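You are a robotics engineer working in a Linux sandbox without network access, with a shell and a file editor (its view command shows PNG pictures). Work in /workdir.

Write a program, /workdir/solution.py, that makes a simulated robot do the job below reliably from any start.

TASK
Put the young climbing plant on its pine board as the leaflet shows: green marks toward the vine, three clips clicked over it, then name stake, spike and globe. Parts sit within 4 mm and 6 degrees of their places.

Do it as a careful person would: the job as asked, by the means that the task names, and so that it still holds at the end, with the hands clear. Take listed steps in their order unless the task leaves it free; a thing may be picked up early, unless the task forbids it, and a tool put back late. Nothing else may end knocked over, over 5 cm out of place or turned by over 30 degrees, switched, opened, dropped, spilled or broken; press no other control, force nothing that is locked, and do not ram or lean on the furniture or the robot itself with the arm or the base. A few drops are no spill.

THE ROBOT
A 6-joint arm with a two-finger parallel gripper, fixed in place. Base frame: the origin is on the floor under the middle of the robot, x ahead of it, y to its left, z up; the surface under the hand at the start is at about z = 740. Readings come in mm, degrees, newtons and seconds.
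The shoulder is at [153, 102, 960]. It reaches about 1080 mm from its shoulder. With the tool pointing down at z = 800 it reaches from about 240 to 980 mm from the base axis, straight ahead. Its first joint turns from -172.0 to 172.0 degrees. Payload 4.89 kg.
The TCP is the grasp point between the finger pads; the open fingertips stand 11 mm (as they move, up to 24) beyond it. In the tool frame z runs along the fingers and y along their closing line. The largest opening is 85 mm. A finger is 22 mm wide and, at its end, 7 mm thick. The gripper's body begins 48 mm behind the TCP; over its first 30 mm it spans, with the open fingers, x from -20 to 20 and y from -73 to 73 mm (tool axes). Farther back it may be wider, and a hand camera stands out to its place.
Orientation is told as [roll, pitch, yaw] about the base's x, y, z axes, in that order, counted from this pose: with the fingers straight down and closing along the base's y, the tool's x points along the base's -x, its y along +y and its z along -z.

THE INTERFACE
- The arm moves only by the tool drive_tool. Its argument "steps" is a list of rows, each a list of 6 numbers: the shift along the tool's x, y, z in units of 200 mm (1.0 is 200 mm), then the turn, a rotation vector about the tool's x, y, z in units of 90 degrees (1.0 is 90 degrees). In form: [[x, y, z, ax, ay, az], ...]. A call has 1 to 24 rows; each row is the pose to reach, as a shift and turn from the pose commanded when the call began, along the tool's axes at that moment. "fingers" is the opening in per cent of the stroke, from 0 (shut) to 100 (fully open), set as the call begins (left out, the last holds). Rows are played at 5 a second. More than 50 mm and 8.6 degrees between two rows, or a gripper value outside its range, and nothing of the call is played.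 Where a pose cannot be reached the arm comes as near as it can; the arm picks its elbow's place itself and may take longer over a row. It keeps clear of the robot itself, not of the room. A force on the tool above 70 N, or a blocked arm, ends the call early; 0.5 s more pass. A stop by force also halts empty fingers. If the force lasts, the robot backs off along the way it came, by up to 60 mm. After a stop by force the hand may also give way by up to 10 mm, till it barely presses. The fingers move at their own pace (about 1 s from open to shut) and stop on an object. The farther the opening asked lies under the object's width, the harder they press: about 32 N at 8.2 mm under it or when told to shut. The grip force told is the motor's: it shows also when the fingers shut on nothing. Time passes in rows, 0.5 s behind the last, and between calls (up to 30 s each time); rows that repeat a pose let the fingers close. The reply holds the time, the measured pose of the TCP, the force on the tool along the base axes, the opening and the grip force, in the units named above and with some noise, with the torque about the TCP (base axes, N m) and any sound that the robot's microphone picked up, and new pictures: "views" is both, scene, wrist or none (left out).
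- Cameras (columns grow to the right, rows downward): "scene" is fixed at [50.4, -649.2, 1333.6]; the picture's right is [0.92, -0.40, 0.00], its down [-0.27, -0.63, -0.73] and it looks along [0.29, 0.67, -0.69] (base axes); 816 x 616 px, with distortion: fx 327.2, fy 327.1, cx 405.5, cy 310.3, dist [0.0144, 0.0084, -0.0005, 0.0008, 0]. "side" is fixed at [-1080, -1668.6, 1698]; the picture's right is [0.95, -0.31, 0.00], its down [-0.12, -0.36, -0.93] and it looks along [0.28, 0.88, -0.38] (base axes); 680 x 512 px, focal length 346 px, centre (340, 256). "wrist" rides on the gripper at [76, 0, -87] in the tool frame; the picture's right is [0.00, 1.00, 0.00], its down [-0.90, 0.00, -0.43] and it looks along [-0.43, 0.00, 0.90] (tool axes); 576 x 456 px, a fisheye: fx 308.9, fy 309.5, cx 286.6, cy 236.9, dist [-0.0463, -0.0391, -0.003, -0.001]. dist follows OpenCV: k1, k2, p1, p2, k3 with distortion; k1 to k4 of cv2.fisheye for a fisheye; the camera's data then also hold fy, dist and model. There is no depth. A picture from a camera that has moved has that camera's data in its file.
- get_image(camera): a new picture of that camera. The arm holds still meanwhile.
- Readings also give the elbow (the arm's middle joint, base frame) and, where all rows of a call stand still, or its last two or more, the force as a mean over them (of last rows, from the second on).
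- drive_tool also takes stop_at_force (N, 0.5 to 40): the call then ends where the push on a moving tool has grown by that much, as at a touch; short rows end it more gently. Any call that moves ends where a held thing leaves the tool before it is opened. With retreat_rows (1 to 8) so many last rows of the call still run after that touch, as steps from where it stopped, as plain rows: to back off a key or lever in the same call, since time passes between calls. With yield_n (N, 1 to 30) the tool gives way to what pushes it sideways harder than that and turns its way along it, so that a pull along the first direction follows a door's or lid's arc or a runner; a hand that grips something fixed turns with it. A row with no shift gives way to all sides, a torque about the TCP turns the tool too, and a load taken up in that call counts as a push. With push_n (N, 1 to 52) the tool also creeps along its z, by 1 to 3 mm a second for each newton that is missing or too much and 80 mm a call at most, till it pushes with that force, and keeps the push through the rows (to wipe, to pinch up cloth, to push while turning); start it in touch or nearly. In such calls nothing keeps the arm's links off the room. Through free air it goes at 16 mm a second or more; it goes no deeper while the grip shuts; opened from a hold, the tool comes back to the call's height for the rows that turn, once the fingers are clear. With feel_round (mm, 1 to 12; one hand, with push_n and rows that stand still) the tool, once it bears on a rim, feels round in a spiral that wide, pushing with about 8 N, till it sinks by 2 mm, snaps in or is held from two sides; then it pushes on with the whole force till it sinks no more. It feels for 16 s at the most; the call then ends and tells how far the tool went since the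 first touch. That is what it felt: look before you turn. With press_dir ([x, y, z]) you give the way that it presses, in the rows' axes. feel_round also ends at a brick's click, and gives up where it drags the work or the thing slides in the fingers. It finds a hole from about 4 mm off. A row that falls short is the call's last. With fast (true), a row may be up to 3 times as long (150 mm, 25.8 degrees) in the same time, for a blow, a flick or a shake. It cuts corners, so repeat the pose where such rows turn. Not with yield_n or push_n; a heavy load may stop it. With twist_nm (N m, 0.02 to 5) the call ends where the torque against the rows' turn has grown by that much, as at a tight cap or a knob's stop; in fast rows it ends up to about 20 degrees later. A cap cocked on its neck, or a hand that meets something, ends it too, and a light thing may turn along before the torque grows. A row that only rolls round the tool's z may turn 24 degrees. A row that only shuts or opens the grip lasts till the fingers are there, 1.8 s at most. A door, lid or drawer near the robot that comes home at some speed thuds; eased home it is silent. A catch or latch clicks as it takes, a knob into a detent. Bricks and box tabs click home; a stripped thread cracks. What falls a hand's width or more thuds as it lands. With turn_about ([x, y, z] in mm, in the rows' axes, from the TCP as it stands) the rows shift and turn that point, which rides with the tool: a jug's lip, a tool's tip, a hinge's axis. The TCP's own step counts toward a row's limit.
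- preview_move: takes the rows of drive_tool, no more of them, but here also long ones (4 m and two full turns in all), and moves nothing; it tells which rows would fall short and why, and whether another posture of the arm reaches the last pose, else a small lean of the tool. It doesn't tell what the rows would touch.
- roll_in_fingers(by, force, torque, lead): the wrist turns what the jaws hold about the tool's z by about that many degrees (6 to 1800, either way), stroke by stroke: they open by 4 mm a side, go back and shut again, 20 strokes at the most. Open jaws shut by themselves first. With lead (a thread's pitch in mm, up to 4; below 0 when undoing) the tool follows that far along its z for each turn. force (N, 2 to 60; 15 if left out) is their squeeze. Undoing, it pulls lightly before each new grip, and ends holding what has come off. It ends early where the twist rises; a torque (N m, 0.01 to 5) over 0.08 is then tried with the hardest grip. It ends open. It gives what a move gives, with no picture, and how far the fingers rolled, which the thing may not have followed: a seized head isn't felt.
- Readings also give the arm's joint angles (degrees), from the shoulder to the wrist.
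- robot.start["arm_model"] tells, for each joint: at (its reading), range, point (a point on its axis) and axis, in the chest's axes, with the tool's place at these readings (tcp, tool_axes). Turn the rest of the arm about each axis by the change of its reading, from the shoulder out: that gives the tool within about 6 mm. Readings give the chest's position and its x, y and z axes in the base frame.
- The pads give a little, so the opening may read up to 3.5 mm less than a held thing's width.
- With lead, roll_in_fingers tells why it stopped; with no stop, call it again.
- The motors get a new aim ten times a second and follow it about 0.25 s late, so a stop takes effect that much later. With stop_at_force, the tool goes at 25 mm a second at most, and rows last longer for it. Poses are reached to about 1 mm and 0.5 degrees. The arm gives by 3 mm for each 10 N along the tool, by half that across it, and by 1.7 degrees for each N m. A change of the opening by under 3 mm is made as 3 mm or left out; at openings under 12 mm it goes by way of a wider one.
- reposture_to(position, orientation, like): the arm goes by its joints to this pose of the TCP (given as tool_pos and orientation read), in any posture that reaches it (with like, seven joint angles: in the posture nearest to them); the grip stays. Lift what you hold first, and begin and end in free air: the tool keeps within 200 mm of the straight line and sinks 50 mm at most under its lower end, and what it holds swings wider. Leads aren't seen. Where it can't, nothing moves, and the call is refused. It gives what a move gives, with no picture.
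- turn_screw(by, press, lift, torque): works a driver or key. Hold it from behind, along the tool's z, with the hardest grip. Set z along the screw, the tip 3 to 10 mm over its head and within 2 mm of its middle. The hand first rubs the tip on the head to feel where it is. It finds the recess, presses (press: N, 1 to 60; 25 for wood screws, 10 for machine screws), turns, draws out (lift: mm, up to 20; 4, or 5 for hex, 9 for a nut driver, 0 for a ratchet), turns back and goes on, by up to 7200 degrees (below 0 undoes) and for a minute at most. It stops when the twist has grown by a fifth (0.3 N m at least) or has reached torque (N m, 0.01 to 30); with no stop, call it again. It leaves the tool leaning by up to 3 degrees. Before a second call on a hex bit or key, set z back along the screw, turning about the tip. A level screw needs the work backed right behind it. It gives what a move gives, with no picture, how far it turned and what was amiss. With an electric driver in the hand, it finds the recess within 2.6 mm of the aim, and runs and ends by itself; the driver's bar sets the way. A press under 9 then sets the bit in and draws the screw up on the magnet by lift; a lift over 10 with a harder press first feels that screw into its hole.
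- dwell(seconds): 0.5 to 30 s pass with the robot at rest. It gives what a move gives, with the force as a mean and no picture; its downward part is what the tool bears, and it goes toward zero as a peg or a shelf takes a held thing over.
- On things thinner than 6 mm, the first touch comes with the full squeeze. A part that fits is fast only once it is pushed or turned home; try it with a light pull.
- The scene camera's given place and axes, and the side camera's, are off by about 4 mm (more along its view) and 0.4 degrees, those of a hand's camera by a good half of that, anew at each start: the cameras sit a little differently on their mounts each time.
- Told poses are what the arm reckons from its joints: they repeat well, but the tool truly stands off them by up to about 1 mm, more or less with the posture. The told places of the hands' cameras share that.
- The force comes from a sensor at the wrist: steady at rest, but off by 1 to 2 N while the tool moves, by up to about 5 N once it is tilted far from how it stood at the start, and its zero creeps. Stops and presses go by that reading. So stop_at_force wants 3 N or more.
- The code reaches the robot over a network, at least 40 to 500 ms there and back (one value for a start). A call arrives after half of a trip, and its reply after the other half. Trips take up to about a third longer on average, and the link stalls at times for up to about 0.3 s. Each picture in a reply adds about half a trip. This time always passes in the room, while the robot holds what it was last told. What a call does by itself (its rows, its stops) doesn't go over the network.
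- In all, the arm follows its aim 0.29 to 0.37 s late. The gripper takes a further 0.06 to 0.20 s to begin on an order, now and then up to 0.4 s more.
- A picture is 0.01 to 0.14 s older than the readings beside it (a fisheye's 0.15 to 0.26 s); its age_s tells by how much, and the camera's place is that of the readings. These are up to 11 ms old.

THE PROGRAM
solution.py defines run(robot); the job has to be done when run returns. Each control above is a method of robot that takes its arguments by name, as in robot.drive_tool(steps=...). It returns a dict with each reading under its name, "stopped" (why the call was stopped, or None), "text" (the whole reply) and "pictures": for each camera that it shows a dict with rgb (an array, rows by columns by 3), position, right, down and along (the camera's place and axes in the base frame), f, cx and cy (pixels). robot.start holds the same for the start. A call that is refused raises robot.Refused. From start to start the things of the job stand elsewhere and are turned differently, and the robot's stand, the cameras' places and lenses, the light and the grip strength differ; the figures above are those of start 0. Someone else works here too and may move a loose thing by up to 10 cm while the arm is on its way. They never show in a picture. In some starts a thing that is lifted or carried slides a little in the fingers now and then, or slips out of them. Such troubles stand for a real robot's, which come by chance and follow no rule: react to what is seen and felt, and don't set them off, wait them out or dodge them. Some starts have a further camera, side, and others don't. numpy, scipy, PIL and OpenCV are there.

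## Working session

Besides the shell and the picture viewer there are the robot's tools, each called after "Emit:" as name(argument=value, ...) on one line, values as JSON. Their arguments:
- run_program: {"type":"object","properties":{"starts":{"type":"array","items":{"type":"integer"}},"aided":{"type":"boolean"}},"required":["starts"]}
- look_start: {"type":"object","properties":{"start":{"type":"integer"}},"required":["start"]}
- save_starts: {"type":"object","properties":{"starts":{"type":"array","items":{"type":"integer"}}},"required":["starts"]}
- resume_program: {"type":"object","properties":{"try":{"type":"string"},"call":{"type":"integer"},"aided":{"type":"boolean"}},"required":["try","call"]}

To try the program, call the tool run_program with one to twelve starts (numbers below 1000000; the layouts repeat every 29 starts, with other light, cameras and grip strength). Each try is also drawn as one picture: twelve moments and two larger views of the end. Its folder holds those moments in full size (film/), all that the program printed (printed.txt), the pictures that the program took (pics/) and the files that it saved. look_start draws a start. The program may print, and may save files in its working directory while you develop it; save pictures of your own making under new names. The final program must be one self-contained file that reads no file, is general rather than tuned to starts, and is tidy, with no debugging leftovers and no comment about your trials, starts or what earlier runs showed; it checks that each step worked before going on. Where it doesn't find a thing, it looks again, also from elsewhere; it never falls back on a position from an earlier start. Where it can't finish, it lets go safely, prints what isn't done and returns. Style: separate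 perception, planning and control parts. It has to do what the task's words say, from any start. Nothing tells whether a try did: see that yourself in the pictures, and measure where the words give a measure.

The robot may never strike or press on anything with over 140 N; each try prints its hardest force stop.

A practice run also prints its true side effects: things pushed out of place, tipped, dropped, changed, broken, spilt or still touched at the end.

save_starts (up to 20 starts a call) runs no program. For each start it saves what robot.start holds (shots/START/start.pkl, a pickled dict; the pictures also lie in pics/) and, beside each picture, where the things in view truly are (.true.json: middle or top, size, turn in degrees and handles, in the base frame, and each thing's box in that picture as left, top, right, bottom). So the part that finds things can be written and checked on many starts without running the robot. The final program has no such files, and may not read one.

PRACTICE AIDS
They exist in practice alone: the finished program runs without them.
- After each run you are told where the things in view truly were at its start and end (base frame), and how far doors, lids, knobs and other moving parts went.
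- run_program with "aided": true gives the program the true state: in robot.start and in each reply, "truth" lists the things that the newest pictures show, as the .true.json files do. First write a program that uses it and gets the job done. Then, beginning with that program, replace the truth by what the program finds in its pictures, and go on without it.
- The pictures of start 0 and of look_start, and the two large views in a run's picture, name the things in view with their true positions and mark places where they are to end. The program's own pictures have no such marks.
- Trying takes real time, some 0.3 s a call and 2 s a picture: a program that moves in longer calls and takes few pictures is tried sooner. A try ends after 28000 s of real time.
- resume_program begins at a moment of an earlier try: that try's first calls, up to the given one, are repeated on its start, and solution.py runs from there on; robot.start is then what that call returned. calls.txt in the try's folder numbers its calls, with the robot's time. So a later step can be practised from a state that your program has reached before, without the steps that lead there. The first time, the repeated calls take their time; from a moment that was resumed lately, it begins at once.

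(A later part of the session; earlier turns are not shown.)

```bash
cd /workdir && cat src/10_geometry* src/20_parts* src/30_vision*
```

```text
import copy
import functools
import itertools
import math

import cv2
import numpy as np
from scipy import ndimage
from scipy.spatial import ConvexHull, cKDTree
from scipy.spatial.transform import Rotation

# ======================================================================================
# Geometry (millimetres and degrees throughout)
# ======================================================================================

X, Y, Z = np.eye(3)
TOOL_DOWN = np.diag([-1.0, 1.0, -1.0])


def unit(v):
    v = np.asarray(v, float)
    return v / np.linalg.norm(v, axis=-1, keepdims=True)


def wrap(angle):
    return (angle + 180.0) % 360.0 - 180.0


def heading(yaw):
    return np.array([math.cos(math.radians(yaw)), math.sin(math.radians(yaw)), 0.0])


def bearing(v):
    return math.degrees(math.atan2(v[1], v[0]))


def flat(v):
    return float(math.hypot(v[0], v[1]))


def rot_x(angle):
    c, s = math.cos(math.radians(angle)), math.sin(math.radians(angle))
    return np.array([[1, 0, 0], [0, c, -s], [0, s, c]])


def rot_y(angle):
    c, s = math.cos(math.radians(angle)), math.sin(math.radians(angle))
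    return np.array([[c, 0, s], [0, 1, 0], [-s, 0, c]])


def rot_z(angle):
    c, s = math.cos(math.radians(angle)), math.sin(math.radians(angle))
    return np.array([[c, -s, 0], [s, c, 0], [0, 0, 1]])


def rot_vec(vector):
    return cv2.Rodrigues(np.radians(np.asarray(vector, float)))[0]


def vec_of(rotation):
    return Rotation.from_matrix(rotation).as_rotvec(degrees=True)


def tool_axes(yaw, lean=0.0, roll=0.0):
    """Fingers pointing down, leaned forward along yaw, then rolled about themselves."""
    return rot_z(yaw) @ rot_y(-lean) @ TOOL_DOWN @ rot_z(roll)


class Pose:
    """A rigid frame: origin p, axes as the columns of R."""

    def __init__(self, p=(0, 0, 0), R=None):
        self.p = np.array(p, float)
        self.R = np.eye(3) if R is None else np.array(R, float)

    @staticmethod
    def upright(x, y, z, yaw=0.0):
        return Pose((x, y, z), rot_z(yaw))

    def __matmul__(self, other):
        return Pose(self.p + self.R @ other.p, self.R @ other.R)

    def __call__(self, points):
        return np.asarray(points, float) @ self.R.T + self.p

    def local(self, points):
        return (np.asarray(points, float) - self.p) @ self.R

    def inverse(self):
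        return Pose(-self.R.T @ self.p, self.R.T)

    def shifted(self, by):
        return Pose(self.p + by, self.R)

    def backed(self, distance):
        """Drawn back along the frame's own z."""
        return self.shifted(-distance * self.R[:, 2])

    def nudged(self, six):
        """Shifted along and turned about the frame's own axes."""
        return self @ Pose(six[:3], rot_vec(six[3:]))

    def toward(self, other, share):
        turn = vec_of(self.R.T @ other.R)
        return Pose(self.p + share * (other.p - self.p), self.R @ rot_vec(share * turn))

    def gap_to(self, other):
        cosine = (np.trace(self.R.T @ other.R) - 1) / 2
        return float(np.linalg.norm(other.p - self.p)), math.degrees(math.acos(np.clip(cosine, -1, 1)))

    def steps_to(self, other, step):
        """Evenly spaced poses up to another, at most `step` apart and turning gently."""
        shift, turn = self.gap_to(other)
        count = max(1, math.ceil(shift / step), math.ceil(turn / min(8.3, step / 2)))
        return [self.toward(other, (k + 1) / count) for k in range(count)]

    @property
    def yaw(self):
        return bearing(self.R[:, 0])

    @property
    def tilt(self):
        return math.degrees(math.acos(np.clip(self.R[2, 2], -1, 1)))


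def spaced(corners, step):
    """Points along a polyline, at most `step` apart."""
    corners = np.asarray(corners, float)
    runs = [np.linspace(a, b, max(1, math.ceil(np.linalg.norm(b - a) / step)), endpoint=False)
            for a, b in zip(corners, corners[1:])]
    return np.vstack(runs + [corners[-1:]])


def box_points(low, high, step):
    axes = [np.linspace(a, b, math.ceil((b - a) / step) + 1) for a, b in zip(low, high)]
    return np.stack(np.meshgrid(*axes), axis=-1).reshape(-1, 3)


def ring_points(radius, z, count, centre=(0, 0)):
    turn = np.linspace(0, 2 * np.pi, count, endpoint=False)
    return np.column_stack([centre[0] + radius * np.cos(turn), centre[1] + radius * np.sin(turn), np.full(count, float(z))])


def extruded(outline, low, high, axis=2):
    """The corners of a convex outline drawn out along an axis."""
    return np.vstack([np.insert(np.array(outline, float), axis, level, axis=1) for level in (low, high)])


def turned(profile, count=24):
    """The corners of a convex body of revolution about z, from (radius, z) pairs."""
    return np.vstack([ring_points(radius, z, count) for radius, z in profile])


def rod(a, b, radius):
    """The corners of a round rod."""
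    along = unit(np.subtract(b, a))
    side = unit(np.cross(along, Y if abs(along[1]) < 0.8 else X))
    ring = ring_points(radius, 0, 10) @ np.array([side, np.cross(along, side), along])
    return np.vstack([ring + a, ring + b])


def skin(pieces, step):
    """Points about `step` apart on the faces of convex pieces."""
    points = []
    for piece in pieces:
        for a, b, c in piece[ConvexHull(piece).simplices]:
            count = math.ceil(1.5 * max(np.linalg.norm(a - b), np.linalg.norm(a - c), np.linalg.norm(b - c)) / step)
            u, v = np.triu_indices(count + 1)
            points.append(a + np.outer(u, b - a) / count + np.outer(count - v, c - a) / count)
    points = np.vstack(list(pieces) + points)
    return points[np.unique(np.round(points / step), axis=0, return_index=True)[1]]


class Blob:
    """An obstacle: points that each stand for a small ball, grouped in cells for speed."""

    CELL = 30.0

    def __init__(self, points, radius):
        self.points = np.asarray(points, float)
        self.radius = np.broadcast_to(np.asarray(radius, float), len(self.points))
        self.centre = (self.points.min(axis=0) + self.points.max(axis=0)) / 2
        self.reach = np.linalg.norm(self.points - self.centre, axis=1).max() + self.radius.max()
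        self.cell = np.unique(np.round(self.points / self.CELL), axis=0, return_inverse=True)[1].ravel()
        members = [self.cell == cell for cell in range(self.cell.max() + 1)]
        self.hubs = np.array([self.points[member].mean(axis=0) for member in members])
        spans = np.linalg.norm(self.points - self.hubs[self.cell], axis=1) + self.radius
        self.spans = np.array([spans[member].max() for member in members])
        self.tree, self.frame = cKDTree(self.points), Pose()

    def placed(self, pose):
        other = copy.copy(self)
        other.points, other.centre, other.hubs = pose(self.points), pose(self.centre), pose(self.hubs)
        other.frame = pose @ self.frame
        return other

    def joined(self, other):
        return Blob(np.vstack([self.points, other.points]), np.r_[self.radius, other.radius])

    def distance(self, points):
        gap, index = self.tree.query(self.frame.local(points))
        return gap - self.radius[index]

    def least(self, distance, limit):
        """The least value of a distance function on this obstacle, or `limit` where that is lower."""
        near = (distance(self.hubs) - self.spans < limit)[self.cell]
        return min(limit, (distance(self.points[near]) - self.radius[near]).min()) if near.any() else limit


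# ======================================================================================
# The kit: shapes of its parts, and where each belongs
# ======================================================================================
# Mat: origin in the middle of its top, x away from the robot; it carries wooden holders.
# Pot: origin under its middle, x from the round hole toward the board's slot.
# Board: origin at its tip, z toward its top, green marks on the -x face.
# Plant: origin under the root plug, the vine on the +x side.
# Clip: origin in its middle, the tab on the -x side, the arms toward +x.
# Stake, spike, globe: origin at the tip, z up; the stake's plate faces -x.

MAT_TOP, MAT_THICK, MAT_HALF = 749.0, 9.0, (160.0, 420.0)
POT_RIM, POT_RADIUS, SOIL = 125.0, 77.0, 109.0
NOTCHES = (145.0, 215.0, 285.0)
BOARD_IN_POT = Pose((30, 0, 30))
PLANT_IN_POT = Pose((-16, 0, 62))
STAKE_IN_POT = Pose((-30, 47.2, 75))
SPIKE_IN_POT = Pose((-28.6, -47.2, 55))
GLOBE_IN_SPIKE = Pose((0, 0, 40))
STAKE_IN_HOLDER = Pose((-91, -350, 4))
CLIP_HOME = -13.0
CLIPS = ("clip 1", "clip 2", "clip 3")
ROUND = ("spike", "globe")
PARTS = ("pot", "board", "plant") + CLIPS + ("stake",) + ROUND

VINE = [(10, 0, 50), (24.5, 0, 70), (35, 0, 84), (36.3, 0, 104), (36.3, 0, 200), (36, 0, 285)]
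STALKS = [[(30, 0, 80), (31, 10, 91), (33, 22, 104), (34, 34, 114), (36, 48, 125)],
          [(36, 0, 218), (36, 10, 226), (35, 21, 235), (33, 32, 240), (33, 44, 244)],
          [(36, 0, 285), (34, 6, 297), (32, 13, 305), (31, 21, 312)],
          [(30, 0, 80), (31, -10, 91), (32, -20, 101), (36, -30, 109), (41, -41, 116)],
          [(36, 0, 148), (35, -10, 158), (34, -21, 170), (33, -32, 179), (34, -49, 190)],
          [(36, 0, 285), (35, -8, 291), (34, -18, 299), (33, -27, 304), (32, -40, 308)]]
# Each leaf: base, tip, reach of its upper half, reach of its lower half, bow of its midrib.
LEAVES = [[(36, 48, 127), (19, 120, 78), (-3, 16, 22), (-25.5, -14, -17), (2, 0, 3)],
          [(33, 44, 244), (19, 127, 181), (-6, 20, 25), (-31.5, -16, -17.5), (2, 0, 6)],
          [(30.5, 21.5, 312.5), (22, 67.5, 335), (-1, -6.5, 13.5), (-15, 3.5, -11.5), (0, -4.5, 0)],
          [(41, -40, 117.5), (36, -109, 79), (-2, -14.5, 22.5), (-25, 7, -15), (2, -1, 5)],
          [(34.5, -49.5, 191), (23, -128, 140), (-6, -13, 26), (-31, 15, -22), (2.5, 0, 5)],
          [(32, -40, 308), (20, -117, 260), (-2, -14.5, 26.5), (-28, 15.5, -18), (0, 0, 4.5)]]


def kind_of(name):
    return name.split()[0]


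def parent_of(name):
    """What a part is put into."""
    return "board" if name in CLIPS else "spike" if name == "globe" else "pot"


def seat_of(name, poses):
    """Where a part belongs, given the pot and what is in it so far."""
    pot = poses["pot"]
    if name in CLIPS:
        return poses["board"] @ Pose((CLIP_HOME, 0, NOTCHES[CLIPS.index(name)]))
    if name in ROUND:
        seat = Pose(poses["spike"](GLOBE_IN_SPIKE.p) if name == "globe" else pot(SPIKE_IN_POT.p), pot.R)
        return seat @ Pose(R=rot_z(-21))
    return pot @ {"board": BOARD_IN_POT, "plant": PLANT_IN_POT, "stake": STAKE_IN_POT}[name]


def misfit(name, poses):
    """How far a part is from its place, and by how much it is turned."""
    error = seat_of(name, poses).inverse() @ poses[name]
    return float(np.linalg.norm(error.p)), error.tilt if name in ROUND else Pose().gap_to(error)[1]


def leaf_lines(leaf, count=11):
    """The midrib and the two edges of a leaf."""
    base, tip, upper, lower, bow = np.array(leaf, float)
    s = np.linspace(0, 1, count)[:, None]
    width = np.abs(np.sin(np.pi * s ** 0.8)) ** 0.9
    midrib = base + s * (tip - base) + 4 * s * (1 - s) * bow
    return midrib, midrib + width * upper, midrib + width * lower


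def leaf_points(leaf):
    midrib, upper, lower = leaf_lines(leaf, 19)
    return np.vstack([spaced(rib, 6.0) for rib in zip(upper, midrib, lower)])


def board_pieces():
    levels = [(0, 7), (16, 15)]
    for notch in NOTCHES:
        levels += [(notch - 8.75, 15), (notch - 8.75, 13), (notch + 8.75, 13), (notch + 8.75, 15)]
    levels += [(400, 15)]
    pieces = []
    for low, high in zip(levels, levels[1:]):
        if high[0] > low[0]:
            cuts = spaced([low, high], 32.0)
            pieces += [extruded([(-u, a), (u, a), (v, b), (-v, b)], -6, 6, 0) for (a, u), (b, v) in zip(cuts, cuts[1:])]
    return pieces


def clip_pieces():
    half = [[(-7, 6), (-7, 12), (-2.5, 16.6), (-0.5, 16.6), (-0.5, 9.3), (-3.5, 6)],
            [(-0.5, 9.3), (-0.5, 16.6), (6.3, 16.6), (6.3, 9.3)],
            [(6.3, 13.3), (6.3, 16.6), (21, 16.6), (21, 13.3)]]
    outlines = [[(-21, -6), (-21, 6), (-3.5, 6), (-3.5, -6)]] + half + [np.array(outline) * (1, -1) for outline in half]
    return [extruded(outline, -7, 7) for outline in outlines]


def leaf_pieces(leaf):
    midrib, upper, lower = leaf_lines(leaf, 7)
    return [np.vstack([midrib, edge, midrib + (0.3, 0, 0.3)]) for edge in (upper, lower)]


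def pot_walls():
    profile = [(75, 0, SOIL), (76, 0, SOIL), (72.5, 0, POT_RIM - 2), (72.5, 0, POT_RIM), (POT_RADIUS, 0, POT_RIM)]
    ribs = [np.array(profile) @ rot_z(yaw).T for yaw in range(0, 361, 15)]
    return [turned([(60, 0), (72, SOIL)])] + [np.vstack(pair) for pair in zip(ribs, ribs[1:])]


def patch(x, y, half_x, half_y, z, height=0.05):
    """A flat rectangle, such as the mouth of a slot, or a block."""
    return extruded([(x + u * half_x, y + v * half_y) for u in (-1, 1) for v in (-1, 1)], z, z + height)


def disc(x, y, radius, z):
    return turned([(radius, z), (radius, z + 0.05)], 24 + int(radius) // 2) + (x, y, 0)


def coloured(colour, pieces):
    return [(colour, piece) for piece in pieces]


PLUG = turned([(20, 0), (25.8, 51)], 36)
BALL = turned([(24 * math.sin(a), 72 - 24 * math.cos(a)) for a in np.radians(np.arange(7.5, 180, 15))])
MARKS = [extruded([(u * 12, notch + v * 5.75) for u in (-1, 1) for v in (-1, 1)], -6.05, -6, 0)
         for notch in NOTCHES]
HOLES = [patch(30.1, 0, 6.7, 15.7, SOIL), disc(-16.1, 0, 26.5, SOIL),
         patch(-30, 47.2, 3.75, 7.75, SOIL), disc(-28.6, -47.2, 12.65, SOIL)]
HOLDERS = [patch(-110, 90, 24, 6, 0, 12), patch(-110, 330, 24, 6, 0, 12), patch(-91, -350, 12, 17, 0, 22),
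           turned([(31.5, 0), (31.5, 20)]) + (31, 251, 0), turned([(17, 0), (17, 34)]) + (40, -190, 0),
           turned([(14.5, 0), (14.5, 30)]) + (40, -291, 0)]
PIECES = {
    "holders": coloured("wood", HOLDERS),
    "open pads": coloured("dark", [patch(0, side * 43.6, 11, 0.72, -24.9, 37) for side in (-1, 1)]),
    "mat": [("grey", patch(0, 0, *MAT_HALF, -0.05))],
    "pot": coloured("hole", HOLES) + [("soil", disc(0, 0, 73.5, SOIL))] + coloured("wall", pot_walls()),
    "board": coloured("pale", board_pieces()) + coloured("green", MARKS),
    "plant": ([("dark", PLUG)] + coloured("green", [rod(a, b, 2.8) for a, b in zip(VINE, VINE[1:])])
              + coloured("leaf", [piece for leaf in LEAVES for piece in leaf_pieces(leaf)])),
    "clip": coloured("green", clip_pieces()),
    "stake": coloured("pale", [extruded([(-2, 0), (2, 0), (6, 5), (6, 60), (-6, 60), (-6, 5)], -1, 1, 0),
                               extruded([(-23, 60), (23, 60), (23, 88), (-23, 88)], -1, 1, 0)]),
    "spike": coloured("clay", [turned([(3.5, 0), (4.3, 2), (11.5, 56)]), turned([(14, 55.5), (15, 57), (15, 77), (14, 78)])]),
    "globe": coloured("blue", [turned([(4.5, 0), (6.5, 3), (6.7, 50)]), BALL]),
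}

BLOBS = {name: Blob(skin([piece for _, piece in PIECES[name]], 4.5), 0.5) for name in ("clip", "stake", "spike", "globe")}
BLOBS["board"] = Blob(skin(board_pieces(), 7.0), 1.0)
BLOBS["pot"] = (Blob(turned(np.linspace((60, 0), (72, SOIL), 12), 44), 1.0)
< truncated lines 362-407 >
...[:2]), tuple(places[-1].astype(int).tolist()), int(290 * picture["f"] / local[2]), 1, -1)
        masks.append(near * np.all(excess > np.median(excess, axis=(0, 1)) + (0.06, 0.1), axis=2))
    gone, come = (mask * (1 - cv2.dilate(other, np.ones((5, 5)))) for mask, other in (masks, masks[::-1]))
    return np.sum(gone * ndimage.shift(cv2.dilate(come, np.ones((9, 9))), (places[0] - places[1])[::-1], order=0)) > 30


class Lens:
    """What the hand camera has learnt about itself: where it sits on the tool, and its colour cast."""

    def __init__(self, mount):
        self.mount = mount
        self.cast = np.zeros(3, np.float32)

    def centre_on_pads(self, views):
        """Shifts the mount so that the open finger pads are seen where they are."""
        errors = []
        for view in map(copy.copy, views):
            view.screens = []
            pads = fit_shape(SHAPES["open pads"], [view], view.tool, (4, 4, 4, 0.01, 0.01, 0.01), slack=4.0)
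            if pads.share > 0.5:
                errors.append(view.tool.local(pads.pose.p))
        if errors:
            self.mount = self.mount.shifted(-np.median(errors, axis=0))


class View:
    """A picture of the hand camera, and where it was taken."""

    FIELD = 56.0

    def __init__(self, picture, lens, tool, opening):
        self.lens, self.tool = lens, Pose(tool.p, camera_pose(picture).R @ lens.mount.R.T)
        self.screens = [(Hand.at(opening).shape, self.tool)]
        self.focal = np.array([picture["f"], picture["fy"]])
        self.centre = np.array([picture["cx"], picture["cy"]])
        self.dist = np.r_[np.array(picture["dist"])[::-1], 1.0]
        self.rgb = cv2.GaussianBlur(np.array(picture["rgb"], np.float32), (0, 0), 0.6)
        height, width = self.rgb.shape[:2]
        self.level = float(np.median(np.log(self.rgb[height // 10:height * 6 // 10:3, width // 6:-width // 6:3].mean(axis=2) + 14)))
        self._open = None

    @property
    def pose(self):
        return self.tool @ self.lens.mount

    def pixels(self, local):
        """Where points, given in the camera's frame, appear in the picture."""
        off = np.hypot(local[..., 0], local[..., 1]) + 1e-9
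        angle = np.minimum(np.arctan2(off, local[..., 2]), 1.15)
        return local[..., :2] * (angle * np.polyval(self.dist, angle * angle) / off)[..., None] * self.focal + self.centre

    def project(self, points):
        return self.pixels(self.pose.local(points))

    def covers(self, pixels, border=4.0):
        angle = math.radians(self.FIELD)
        radius = self.focal[0] * angle * np.polyval(self.dist, angle * angle)
        size = np.array(self.rgb.shape[1::-1]) - 1
        return (np.all((pixels > border) & (pixels < size - border), axis=-1)
                & (np.linalg.norm(pixels - self.centre, axis=-1) < radius - border))

    @property
    def open_area(self):
        """A mask of the pixels that show the room, and not the hand or what it holds."""
        if self._open is None:
            rows, columns = np.indices(self.rgb.shape[:2])
            mask = self.covers(np.dstack([columns, rows])).astype(np.uint8)
            for shape, place in self.screens:
                for corners in shape.corners:
                    cv2.fillConvexPoly(mask, cv2.convexHull(self.project(place(corners)).astype(np.int32)), 0)
            self._open = cv2.erode(mask, np.ones((7, 7), np.uint8)).astype(np.float32)
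        return self._open

    def free_depth(self, things, blinding):
        """For each pixel, how far one sees before a known thing is in the way; 0 where that is of a blinding material."""
        depth = np.full(self.rgb.shape[:2], 9000, np.float32)
        pieces = [(self.pose.local(place(corners)), material in blinding)
                  for shape, place in things for corners, material in zip(shape.corners, shape.materials)]
        for local, blind in sorted(pieces, key=lambda piece: -np.linalg.norm(piece[0], axis=1).max()):
            outline = cv2.convexHull(self.pixels(local).astype(np.int32))
            cv2.fillConvexPoly(depth, outline, 0.0 if blind else np.linalg.norm(local, axis=1).mean())
        return cv2.erode(depth, np.ones((3, 3))) * self.open_area

    @staticmethod
    def read(image, pixels):
        pixels = pixels.astype(np.float32)
        return cv2.remap(image, pixels[..., 0], pixels[..., 1], cv2.INTER_LINEAR)

    def shade(self, rgb):
        red, green, blue = np.moveaxis(np.log(rgb + 14) - self.lens.cast, -1, 0)
        return (red + green + blue) / 3 - self.level, red - blue, green - (red + blue) / 2

    def edges(self, pixels, normals, materials, creases, reach):
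        """For each expected edge point: offsets along its normal at which the picture has an edge, and their merit."""
        steps = np.arange(-reach - 2, reach + 2.1, 0.5)
        line = pixels[:, None] + steps[:, None] * normals[:, None]
        side = normals[:, None, ::-1] * (1, -1)
        profile = sum(self.read(self.rgb, line + k * side) for k in (-1, 0, 1)) / 3
        slope = np.linalg.norm(profile[:, 2:] - profile[:, :-2], axis=2)
        before, here, after = slope[:, 2:-4], slope[:, 3:-3], slope[:, 4:-2]
        offsets = steps[4:-4] + 0.25 * np.clip((after - before) / np.maximum(2 * here - before - after, 1e-6), -1, 1)
        contrast = here / (profile[:, 4:-4].mean(axis=2) + 40)
        merit = ((here >= before) & (here > after)) * ramp(contrast, 0.02, 0.1)
        shades = self.shade(profile)
        for material in set(materials):
            rows = materials == material
            likeness = MATERIALS[material](*(shade[rows] for shade in shades))
            inside, outside = likeness[:, :-8], likeness[:, 8:]
            if material == "pale":
                fitting = 0.5 * ramp(shades[2][rows, :-8], 0.15, 0.05) * (1 + ramp(inside - outside, -0.1, 0.1))
            else:
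                fitting = np.sqrt(inside) * (0.15 + 0.85 * ramp(inside - outside, -0.05, 0.3))
            merit[rows] *= np.where(creases[rows, None], 0.5 * np.sqrt(inside * outside), fitting)
        best = np.argsort(-merit, axis=1)[:, :6]
        return np.take_along_axis(offsets, best, 1), np.take_along_axis(merit, best, 1)


class Shape:
    """Convex pieces of known materials, whose edges can be looked for in pictures."""

    def __init__(self, pieces):
        planes, edges, self.first = [], [], []
        for index, (_, corners) in enumerate(pieces):
            hull = ConvexHull(corners)
            self.first.append(sum(map(len, planes)))
            planes.append(hull.equations[np.unique(hull.equations.round(4), axis=0, return_index=True)[1]])
            for face, others in enumerate(hull.neighbors):
                for k, other in enumerate(others):
                    normals = hull.equations[[face, other], :3]
                    if other > face and normals[0] @ normals[1] < 0.9999:
                        edges.append(np.r_[corners[np.delete(hull.simplices[face], k)].ravel(), normals.ravel(), index])
        edges = np.array(edges)
        self.planes = np.vstack(planes)
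        self.ends, self.normals = edges[:, :6].reshape(-1, 2, 3), edges[:, 6:12].reshape(-1, 2, 3)
        self.owner = edges[:, 12].astype(int)
        self.materials = np.array([material for material, _ in pieces])
        self.solid = ~np.isin(self.materials, SEE_THROUGH)
        self.corners = [corners for _, corners in pieces]
        corners = np.vstack(self.corners)
        self.centre = (corners.min(axis=0) + corners.max(axis=0)) / 2
        self.reach = np.linalg.norm(corners - self.centre, axis=1).max()

    def lead(self, eye, points):
        """For each point and piece: how far before the point its line of sight enters the piece, or -inf."""
        far = np.linalg.norm(points - eye, axis=1, keepdims=True)
        rate = (((points - eye) / far) @ self.planes[:, :3].T).astype(np.float32) + np.float32(1e-9)
        meet = -(self.planes[:, :3] @ eye + self.planes[:, 3]).astype(np.float32) / rate
        enter = np.maximum.reduceat(np.where(rate < 0, meet, 0), self.first, axis=1)
        leave = np.minimum.reduceat(np.where(rate > 0, meet, np.inf), self.first, axis=1)
        return np.where(enter < leave, far - enter, -np.inf)

    def hides(self, eye, points, slack=1.5):
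        hidden = np.zeros(len(points), bool)
        rays = unit(points - eye)
        passing = np.linalg.norm(np.cross(rays, self.centre - eye), axis=1) < self.reach
        if passing.any():
            hidden[passing] = (self.lead(eye, points[passing])[:, self.solid] > slack).any(axis=1)
        return hidden

    def outline(self, eye, step):
        """Points on the edges seen from the eye, their outward directions, materials, and which are mere creases."""
        facing = np.einsum("ijk,ik->ij", self.normals, unit(eye - self.ends.mean(axis=1)))
        rim = facing[:, 0] * facing[:, 1] < 0
        sharp = np.sum(self.normals[:, 0] * self.normals[:, 1], axis=1) < 0.5
        crease = (facing.min(axis=1) > 0.25) & sharp & np.isin(self.materials[self.owner], ("green", "clay"))
        chosen = np.flatnonzero((rim | crease) & np.isin(self.materials[self.owner], list(MATERIALS)))
        lengths = np.linalg.norm(self.ends[chosen, 1] - self.ends[chosen, 0], axis=1)
        stations = np.cumsum(lengths)
        marks = np.arange(step / 2, stations[-1], step)
        index = np.searchsorted(stations, marks)
        share = np.clip((stations[index] - marks) / lengths[index], 0.1, 0.9)[:, None]
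        edge = chosen[index]
        run = self.ends[edge, 1] - self.ends[edge, 0]
        points = self.ends[edge, 0] + share * run
        across = np.cross(unit(run), unit(points - eye))
        sidelong = np.linalg.norm(across, axis=1) > 0.3
        outward = unit(across) * np.sign(np.sum(across * self.normals[edge].sum(axis=1), axis=1) + 1e-9)[:, None]
        materials, crease = self.materials[self.owner[edge]], crease[edge]
        lead = self.lead(eye, points + 0.35 * outward)
        alike = (lead > -np.inf) & (self.materials == materials[:, None])
        shown = np.where(crease, ~(lead[:, self.solid] > 1.5).any(axis=1), ~(alike | (lead > 2.0) & self.solid).any(axis=1))
        for face in (0, 1):
            beside = points[crease] + 0.3 * self.normals[edge[crease], face] - 0.3 * self.normals[edge[crease], 1 - face]
            shown[crease] &= ~self.hides(eye, beside, 0.0)
        shown &= sidelong
        return points[shown], outward[shown], materials[shown], crease[shown]


SHAPES = {name: Shape(pieces) for name, pieces in PIECES.items()}


class Sighting:
    """A fitted pose, the share of its expected edges that were found, and how many were in view."""

    def __init__(self, pose, shares, counts):
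        self.pose, self.shares, self.counts = pose, np.array(shares), np.array(counts)
        self.count = int(self.counts.sum())
        self.share = float(self.shares @ self.counts / max(self.count, 1))


class Matches:
    """The edges of a shape that one view should show, and the edges that it does show near them."""

    def __init__(self, view, shape, pose, screens, reach):
        eye = view.pose.p
        scale = np.linalg.norm(eye - pose(shape.centre)) / view.focal[0]
        points, outward, materials, creases = shape.outline(pose.local(eye), max(2.5 * scale, shape.reach / 45))
        world, outward = pose(points), outward @ pose.R.T
        pixels = view.project(world)
        shown = view.covers(pixels)
        for screen, place in view.screens + screens:
            for side in (-1.2, 1.2):
                shown[shown] = ~screen.hides(place.local(eye), place.local(world[shown] + side * scale * outward[shown]), 3.0)
        self.view, self.points, self.pixels = view, points[shown], pixels[shown]
        self.count = len(self.points)
        if self.count:
            along = np.cross(unit(world - eye), outward)[shown]
            tangents = unit(view.project(world[shown] + 0.1 * along) - self.pixels)[:, ::-1] * (1, -1)
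            sense = np.sum(tangents * (view.project(world[shown] + 0.1 * outward[shown]) - self.pixels), axis=1)
            self.normals = tangents * np.sign(sense)[:, None]
            self.materials, self.creases = materials[shown], creases[shown]
            self.offsets, self.merits = view.edges(self.pixels, self.normals, self.materials, self.creases, reach)

    def shifts(self, pose):
        """How far the edge points move along their normals with the shape placed so."""
        return np.sum((self.view.project(pose(self.points)) - self.pixels) * self.normals, axis=1)

    def pull(self, shifts, spread):
        """The gap from each edge point to the edges near it, and the trust in that gap."""
        gaps = self.offsets - shifts[:, None]
        weights = self.merits * np.exp(-0.5 * (gaps / spread) ** 2)
        total = weights.sum(axis=1)
        return np.sum(weights * gaps, axis=1) / (total + 1e-9), total / (total + 0.25)

    def share(self):
        found = ((np.abs(self.offsets) < 1.2) * ramp(self.merits, 0.05, 0.3)).max(axis=1)
        return float(np.average(found, weights=np.where(self.creases, 0.2, 1.0)))


def fit_shape(shape, views, guess, freedom, screens=(), slack=4.0, frame=None):
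    """Moves a shape from its guessed pose till its edges lie on those in the views.

    `freedom` tells how far it may stray along and about the axes of `frame`, `slack` how far off its edges may be.
    """
    frame = frame or guess
    held = frame.inverse() @ guess
    prior, state = np.array(freedom, float), np.zeros(6)

    def spread_in(view, size):
        return float(np.clip(size * view.focal[0] / np.linalg.norm(view.pose.p - guess(shape.centre)), 0.7, 14.0))

    for size in [slack * 0.45 ** k for k in range(6) if slack * 0.45 ** k > 0.6] + [min(slack, 0.35), 0.0]:
        pose = frame.nudged(state) @ held
        matches = [Matches(view, shape, pose, list(screens), math.ceil(2.2 * spread_in(view, size))) for view in views]
        seen = [match for match in matches if match.count]
        if not seen or not size:
            break
        nudged = [frame.nudged(state + 0.05 * axis) @ held for axis in np.eye(6)]
        rates = [np.column_stack([match.shifts(other) for other in nudged]) / 0.05 for match in seen]
        step = np.zeros(6)
        for narrowing in np.geomspace(1.0, 0.5, 8):
            normal, right = np.diag(prior ** -2.0), -(state + step) / prior ** 2
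            for match, rate in zip(seen, rates):
                spread = spread_in(match.view, size * narrowing)
                gaps, trust = match.pull(rate @ step, spread)
                weights = trust * min(1.0, 80 / match.count) / (0.5 * spread + 0.2) ** 2
                normal, right = normal + (rate.T * weights) @ rate, right + (rate.T * weights) @ gaps
            step += np.linalg.solve(normal, right)
        state += step
    return Sighting(pose, [match.share() if match.count else 0.0 for match in matches], [match.count for match in matches])
```

```bash
cd /workdir && tail -n 8 src/20_parts.py; head -n 42 src/30_vision.py; cat src/35_search.py src/36_volume.py
```

```text
BLOBS = {name: Blob(skin([piece for _, piece in PIECES[name]], 4.5), 0.5) for name in ("clip", "stake", "spike", "globe")}
BLOBS["board"] = Blob(skin(board_pieces(), 7.0), 1.0)
BLOBS["pot"] = (Blob(turned(np.linspace((60, 0), (72, SOIL), 12), 44), 1.0)
                .joined(Blob(turned([(74, POT_RIM - 9), (75, POT_RIM - 2)], 80), 2.0)))
FOLIAGE = (Blob(np.vstack([spaced(stalk, 4.0) for stalk in STALKS]), 2.0)
           .joined(Blob(np.vstack([leaf_points(leaf) for leaf in LEAVES]), 0.0)))
BLOBS["plant"] = Blob(skin([PLUG], 7.0), 0.5).joined(Blob(spaced(VINE, 4.0), 3.2)).joined(FOLIAGE)
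HOLDER_BLOBS = [Blob(skin([holder], 6.0), 1.0) for holder in HOLDERS]


# ======================================================================================
# Perception: pictures, colours and the fitting of shapes
# ======================================================================================

def ramp(value, zero, one):
    return np.clip((value - zero) / (one - zero), 0, 1)


# How well a shade fits a material, from its logarithmic brightness, warmth and greenness beside the grey mat's.
MATERIALS = {
    "green": lambda light, warm, green: ramp(green, 0.05, 0.17),
    "blue": lambda light, warm, green: ramp(warm, -0.07, -0.2),
    "clay": lambda light, warm, green: ramp(0.35 * warm - green, 0.0, 0.3),
    "red": lambda light, warm, green: ramp(0.1 * warm - green, 0.0, 0.13),
    "plastic": lambda light, warm, green: ramp(green - 0.3 * np.maximum(warm, 0), 0.04, 0.14),
    "grey": lambda light, warm, green: ramp(np.hypot(warm, 2 * green), 0.22, 0.08),
    "wood": lambda light, warm, green: ramp(warm, 0.12, 0.3) * ramp(green, 0.2, 0.1),
    "pale": lambda light, warm, green: ramp(light, -0.15, 0.3) * ramp(warm, 0.3, 0.1) * ramp(green, 0.15, 0.05),
    "dark": lambda light, warm, green: ramp(light, -0.35, -0.7) * ramp(warm, 0.5, 0.25) * ramp(green, 0.15, 0.05),
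    "hole": lambda light, warm, green: ramp(light, -0.8, -1.5),
    "soil": lambda light, warm, green: np.maximum(ramp(light, -0.25, -0.65), ramp(warm, 0.3, 0.5)),
}
SEE_THROUGH = ("hole", "soil")


def camera_pose(picture):
    left, _, right = np.linalg.svd(np.column_stack([picture[axis] for axis in ("right", "down", "along")]))
    return Pose(picture["position"], left @ right)


def leaves_move_along(before, after):
    """Whether leaves go along with the hand, from two pictures of a fixed camera, each with the place of the hand."""
    masks, places = [], []
    for picture, point in (before, after):
        shades = np.log(cv2.GaussianBlur(np.array(picture["rgb"], np.float32), (0, 0), 1.0) + 14)
        excess = shades[..., 1:2] - shades[..., ::2]
        local = camera_pose(picture).local(point - 110 * Z)
        places.append(picture["f"] * local[:2] / local[2] + (picture["cx"], picture["cy"]))
        near = cv2.circle(np.zeros(shades.shape[:2]), tuple(places[-1].astype(int).tolist()), int(290 * picture["f"] / local[2]), 1, -1)
        masks.append(near * np.all(excess > np.median(excess, axis=(0, 1)) + (0.06, 0.1), axis=2))


# ======================================================================================
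# Perception: searching the bench
# ======================================================================================

def mirrored(points):
    return np.vstack([points, np.multiply(points, (1, -1, 1))])


def along_board(levels, side):
    return mirrored([(-6, side, level) for level in levels])


# Clues to a part: a material, points of the part that should show it, and points that should not.
PLAIN_STRETCHES = (10, 25, 70, 115, 180, 250, 320, 370, 393)
SPIKE_CORE = [(0, 0, z) for z in (12, 26, 40, 58, 66, 74)]
CLUES = {
    "pot": [("soil", ring_points(62, SOIL, 12), ring_points(92, SOIL, 12)),
            ("hole", np.vstack([ring_points(17, SOIL, 6, (-16, 0)), mirrored([(30, 10, SOIL), (30, 3, SOIL)]),
                                ring_points(6, SOIL, 3, (-28.6, -47.2)), [(-30, 47.2, SOIL)]]),
             mirrored([(-54, 12, SOIL), (50, 12, SOIL), (30, 36, SOIL), (0, 45, SOIL)]))],
    "board": [("plastic", along_board(NOTCHES, 6), along_board(np.add.outer(NOTCHES, (-15, 15)).ravel(), 6)),
              ("pale", along_board(PLAIN_STRETCHES, 5), along_board(PLAIN_STRETCHES, 24)),
              ("pale", along_board((8, 392), 3), along_board((-12, 412), 3))],
    "plant": [("dark", ring_points(16, 50, 6, (-4, 0)), ring_points(38, 50, 8)),
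              ("green", [(36, 0, z) for z in (110, 150, 190)] + [leaf_lines(leaf)[0][4] for leaf in LEAVES],
               mirrored([(36, 18, 130), (36, 20, 200), (-10, 0, 50)]))],
    "clip": [("plastic", mirrored([(-18, 3, 7), (-12, 3, 7), (-6, 3, 7), (-3, 11, 7), (3, 13, 7), (11, 15, 7), (18, 15, 7)]),
              mirrored([(8, 3, 7), (17, 6, 7), (-16, 14, 7), (-28, 2, 7), (28, 14, 7), (8, 24, 7)]))],
    "stake": [("pale", mirrored([(0, 19, 84), (0, 19, 64), (0, 8, 84), (0, 2, 50), (0, 2, 30), (0, 2, 10)]),
               mirrored([(0, 30, 74), (0, 12, 95), (0, 16, 52), (0, 13, 30), (0, 12, 8), (0, 2, -7)]))],
    "spike": [("clay", np.vstack([ring_points(12, 78, 8), SPIKE_CORE[:3]]), ring_points(24, 70, 8)),
              ("hole", ring_points(3, 78, 3), ring_points(12.5, 78, 8))],
    "lying spike": [(material, SPIKE_CORE + [(0, 9, 66), (0, -9, 66)],
                     mirrored([(0, 14, 12), (0, 19, 40), (0, 23, 66), (0, 5, 87)])) for material in ("clay", "red")],
    "globe": [("blue", np.vstack([ring_points(17, 72, 8), [(0, 0, 72), (0, 0, 15), (0, 0, 35)]]), ring_points(33, 72, 8))],
}
# The ways a part can rest on the bench: its pose, the steps of heading worth trying, and its clues.
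RESTS = {
    "pot": [(Pose(), 7.5, CLUES["pot"])],
    "board": [(Pose((-200, 0, 18), rot_y(90)), 2.0, CLUES["board"])],
    "plant": [(Pose(), 6.0, CLUES["plant"])],
    "clip": [(Pose((0, 0, 7)), 7.5, CLUES["clip"])],
    "stake": [(Pose((-44, 0, 1), rot_y(90)), 6.0, CLUES["stake"])],
    "spike": [(Pose(), 360, CLUES["spike"]), (Pose((-39, 0, 4), rot_y(79)), 7.5, CLUES["lying spike"])],
    "globe": [(Pose(), 360, CLUES["globe"]), (Pose((-48, 0, 5), rot_y(75)), 7.5, CLUES["globe"])],
}


def ground(spots):
    """The bench's height under points given in the mat's frame, eased over the mat's edge."""
    return -MAT_THICK * ramp((np.abs(spots[..., :2]) - MAT_HALF).max(axis=-1), -6, 14)


class Chart:
    """A patch of the bench seen from above, pieced together from several views."""

    def __init__(self, views, frame, middle, half, step, stepped=True):
        self.views, self.frame, self.step = views, frame, step
        axes = [np.arange(m - h, m + h + step / 2, step) for m, h in zip(middle, half)]
        self.spots = np.stack(np.meshgrid(*axes, [0.0], indexing="ij"), axis=-1)[:, :, 0]
        if stepped:
            self.spots[..., 2] = ground(self.spots)
        self._shades = {}

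    def layer(self, rule, height):
        """The mean of a rule over the views at a height above the bench, and where there was any view."""
        if height not in self._shades:
            points, self._shades[height] = self.frame(self.spots + height * Z).astype(np.float32), []
            for view in self.views:
                local = view.pose.local(points)
                pixels = view.pixels(local)
                weight = (view.read(view.open_area, pixels) > 0.9) * (300 / np.linalg.norm(local, axis=-1)) ** 3
                self._shades[height].append((view.shade(view.read(view.rgb, pixels)), weight.astype(np.float32)))
        total = sum(weight for _, weight in self._shades[height])
        return sum(rule(*shade) * weight for shade, weight in self._shades[height]) / (total + 1e-6), total > 0

    def shifted(self, layer, by):
        """For each spot, the layer's value at a given offset from it."""
        move = np.array([[1, 0, -round(by[1] / self.step)], [0, 1, -round(by[0] / self.step)]], np.float32)
        return cv2.warpAffine(layer, move, layer.shape[::-1], flags=cv2.INTER_NEAREST)

    def guesses(self, kind, count):
        """The likeliest poses of a part for each way it can rest, with their scores, best first."""
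        layers, options = {}, []
        for rest, turn, clues in RESTS[kind]:
            best = np.full(self.spots.shape[:2], -np.inf, np.float32)
            yaws = np.zeros_like(best)
            for yaw in np.arange(0, 360, turn):
                score = np.zeros_like(best)
                for material, inside, outside in clues:
                    for points, sign in ((inside, 1), (outside, -1)):
                        for point in rest(points) @ rot_z(yaw).T:
                            key = material, 6 * round(max(point[2], 0) / 6)
                            if key not in layers:
                                layers[key] = self.layer(MATERIALS[material], key[1])[0].astype(np.float32)
                            score += self.shifted(layers[key], point) * (sign / len(points) / len(clues))
                yaws[score > best] = yaw
                best = np.maximum(best, score)
            for _ in range(count):
                index = np.unravel_index(np.argmax(best), best.shape)
                spot = self.spots[index]
                options.append((float(best[index]), self.frame @ Pose.upright(*spot, yaws[index]) @ rest))
                best[np.linalg.norm(self.spots - spot, axis=-1) < 16] = -np.inf
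        return sorted(options, key=lambda option: -option[0])


def find_mat(views):
    """The pose of the grey mat on the wooden bench, x away from the robot, and how much of its rim shows."""
    chart = Chart(views, Pose((0, 0, MAT_TOP)), (450, 0), (800, 1200), 8.0, stepped=False)
    warmth, seen = chart.layer(lambda light, warm, green: warm, 0)
    warmth, seen = warmth.astype(np.float32), seen.astype(np.float32)
    corners = np.array([(1, 1), (-1, 1), (-1, -1), (1, -1), (1, 1)]) * MAT_HALF
    rim = spaced(corners, 45.0)[:-1]
    outward = np.sign(rim) * (np.abs(rim) >= np.subtract(MAT_HALF, 1))
    best = (-math.inf, None)
    for yaw in np.arange(0, 180, 1.5):
        turn, score = rot_z(yaw)[:2, :2], 0.0
        for inner, outer in zip((rim - 16 * outward) @ turn.T, (rim + 12 * outward) @ turn.T):
            step = np.clip(chart.shifted(warmth, outer) - chart.shifted(warmth, inner), -0.2, 0.2)
            score = score + step * chart.shifted(seen, inner) * chart.shifted(seen, outer) / (0.2 * len(rim))
        index = np.unravel_index(np.argmax(score), score.shape)
        if score[index] > best[0]:
            centre = chart.frame(chart.spots[index])
            best = float(score[index]), Pose.upright(*centre, yaw if heading(yaw) @ centre > 0 else yaw - 180)
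    return best[1], best[0]


def colour_cast(views, mat):
    """The tint that the camera gives to the grey mat."""
    points, shades = mat(box_points((-140, -400, 0), (140, 400, 0), 20.0))[None], []
    for view in views:
        pixels = view.project(points)
        shades.append(np.log(view.read(view.rgb, pixels)[view.read(view.open_area, pixels) > 0.9] + 14))
    shades = np.vstack(shades)
    return np.median(shades - shades.mean(axis=1, keepdims=True), axis=0)


# What a part looks like in any pose: a material, and points well inside the stretches that show it.
CORES = {
    "board": [("pale", mirrored([(0, 9, level) for level in range(12, 400, 20) if np.abs(np.subtract(NOTCHES, level)).min() > 10])),
              ("plastic", [(-6, side, notch) for notch in NOTCHES for side in (-6, 0, 6)])],
    "plant": [("dark", turned([(14, 12), (17, 30), (17, 45)], 4)),
              ("green", np.vstack([spaced(VINE[1:], 25.0)] + [line[[3, 5, 8]] * 0.7 + 0.3 * leaf_lines(leaf)[0][[3, 5, 8]]
                                                              for leaf in LEAVES for line in leaf_lines(leaf)[1:]]))],
    "clip": [("plastic", extruded(mirrored([(-19, 4, 0), (-11, 4, 0), (-5, 9, 0), (2, 14.5, 0), (11, 15, 0), (19, 15, 0)])[:, :2], -5, 5))],
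    "stake": [("pale", mirrored([(0, 20, 85), (0, 20, 63), (0, 7, 85), (0, 7, 63)] + [(0, 3, z) for z in (50, 35, 20, 6)]))],
    "spike": [("clay", turned([(1, 4), (4, 20), (7, 40), (12, 60), (12, 75)], 4))],
    "globe": [("blue", turned([(3, 4), (3, 20), (3, 38), (12, 57), (19, 72), (12, 87)], 4))],
}
# The materials of known things that may be mistaken for a material.
LOOKALIKES = {"pale": ("pale",), "dark": ("soil", "hole"), "clay": ("wall", "soil", "wood"), "blue": (),
              "green": ("green",), "plastic": ("green", "leaf")}
# Turns that leave a part's outline almost as it was.
FLIPS = {"board": [Pose((0, 0, 200), turn) @ Pose((0, 0, -200)) for turn in (rot_x(180), rot_y(180), rot_z(180))]}


class Volume:
    """A box of space, carved from several views into the spots that may hold a material."""

    def __init__(self, views, frame, low, high, things):
        self.views, self.frame, self.low, self.things = views, frame, np.array(low, float), things
        self.step = max(2.5, (np.prod(high - self.low) / 1.5e6) ** (1 / 3))
        axes = [np.arange(a, b + self.step, self.step, dtype=np.float32) for a, b in zip(low, high)]
        self.size = np.array([len(axis) for axis in axes])
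        self.spots = np.stack(np.meshgrid(*axes, indexing="ij"), axis=-1).reshape(self.size[0], -1, 3)

    def carve(self, material):
        """The spots that at least two views show in a material and no view, or one of many, shows otherwise."""
        seen, shown = np.zeros((2,) + self.spots.shape[:2], np.uint8)
        for view in self.views:
            eye = self.frame.inverse() @ view.pose
            local = (self.spots - eye.p.astype(np.float32)) @ eye.R.astype(np.float32)
            pixels = view.pixels(local)
            blur = 2 * round(0.5 * self.step * view.focal[0] / np.median(local[::8, ::8, 2])) + 1
            likeness = cv2.dilate(MATERIALS[material](*view.shade(view.rgb)).astype(np.float32), np.ones((blur, blur)))
            visible = np.linalg.norm(local, axis=-1) < view.read(view.free_depth(self.things, LOOKALIKES[material]), pixels)
            seen += visible
            shown += visible & (view.read(likeness, pixels) > 0.45)
        return ((shown >= 2) & (shown >= seen - (seen > 3)) & (self.spots[..., 2] > ground(self.spots) - self.step)).reshape(self.size)

    def guesses(self, kind, count):
        """Poses of a part that fit into the carved spots, with their scores, best first."""
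        random = np.random.default_rng(0)
        solids = [self.carve(material) for material, _ in CORES[kind]]
        if not any(solid.any() for solid in solids):
            return []
        fields = [ndimage.distance_transform_edt(~solid, self.step).astype(np.float32) if solid.any() else None for solid in solids]
        centre, reach = np.mean(CORES[kind][0][1], axis=0), SHAPES[kind].reach

        def costs(places, turns, cap):
            total = 0.0
            for field, (_, points) in zip(fields, CORES[kind]):
                if field is not None:
                    spots = places[:, None] + np.einsum("nij,kj->nki", turns, np.subtract(points, centre))
                    gaps = ndimage.map_coordinates(field, np.moveaxis(spots - self.low, -1, 0) / self.step, order=1, cval=cap)
                    total = total + np.minimum(gaps, cap).mean(axis=1) / cap / len(fields)
            return total

        seeds = [(random.choice(self.spots.reshape(-1, 3)[solid.ravel()], 25000), random.choice(np.subtract(points, centre), 25000))
                 for solid, (_, points) in zip(solids, CORES[kind]) if solid.any()]
        spots, anchors = map(np.vstack, zip(*seeds))
        turns = Rotation.random(len(spots), random).as_matrix()
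        places = spots - np.einsum("nij,nj->ni", turns, anchors)
        for swing, keep in ((15, 1500), (12, 700), (9, 400), (7, 300), (5, 200), (4, 150), (3, 100), (2, 100)):
            cap = max(2.5 * self.step, reach * swing / 40)
            kept = np.argsort(costs(places, turns, cap))[:keep]
            places, turns = places[kept], turns[kept]
            least = costs(places, turns, cap)
            for _ in range(10):
                other_places = places + random.normal(size=places.shape) * max(reach * swing / 250, 0.7)
                other_turns = Rotation.from_rotvec(random.normal(size=places.shape) * swing * 0.6, degrees=True).as_matrix() @ turns
                other = costs(other_places, other_turns, cap)
                better = other < least
                places[better], turns[better], least[better] = other_places[better], other_turns[better], other[better]
        options = []
        for k in np.argsort(least):
            pose = self.frame @ Pose(places[k], turns[k]) @ Pose(-centre)
            if len(options) < count and all(np.any(np.greater(pose.gap_to(other), (8, 12))) for _, other in options):
                options.append((1 - least[k], pose))
        return options + [(score, pose @ flip) for score, pose in options[:2] for flip in FLIPS.get(kind, [])]
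```

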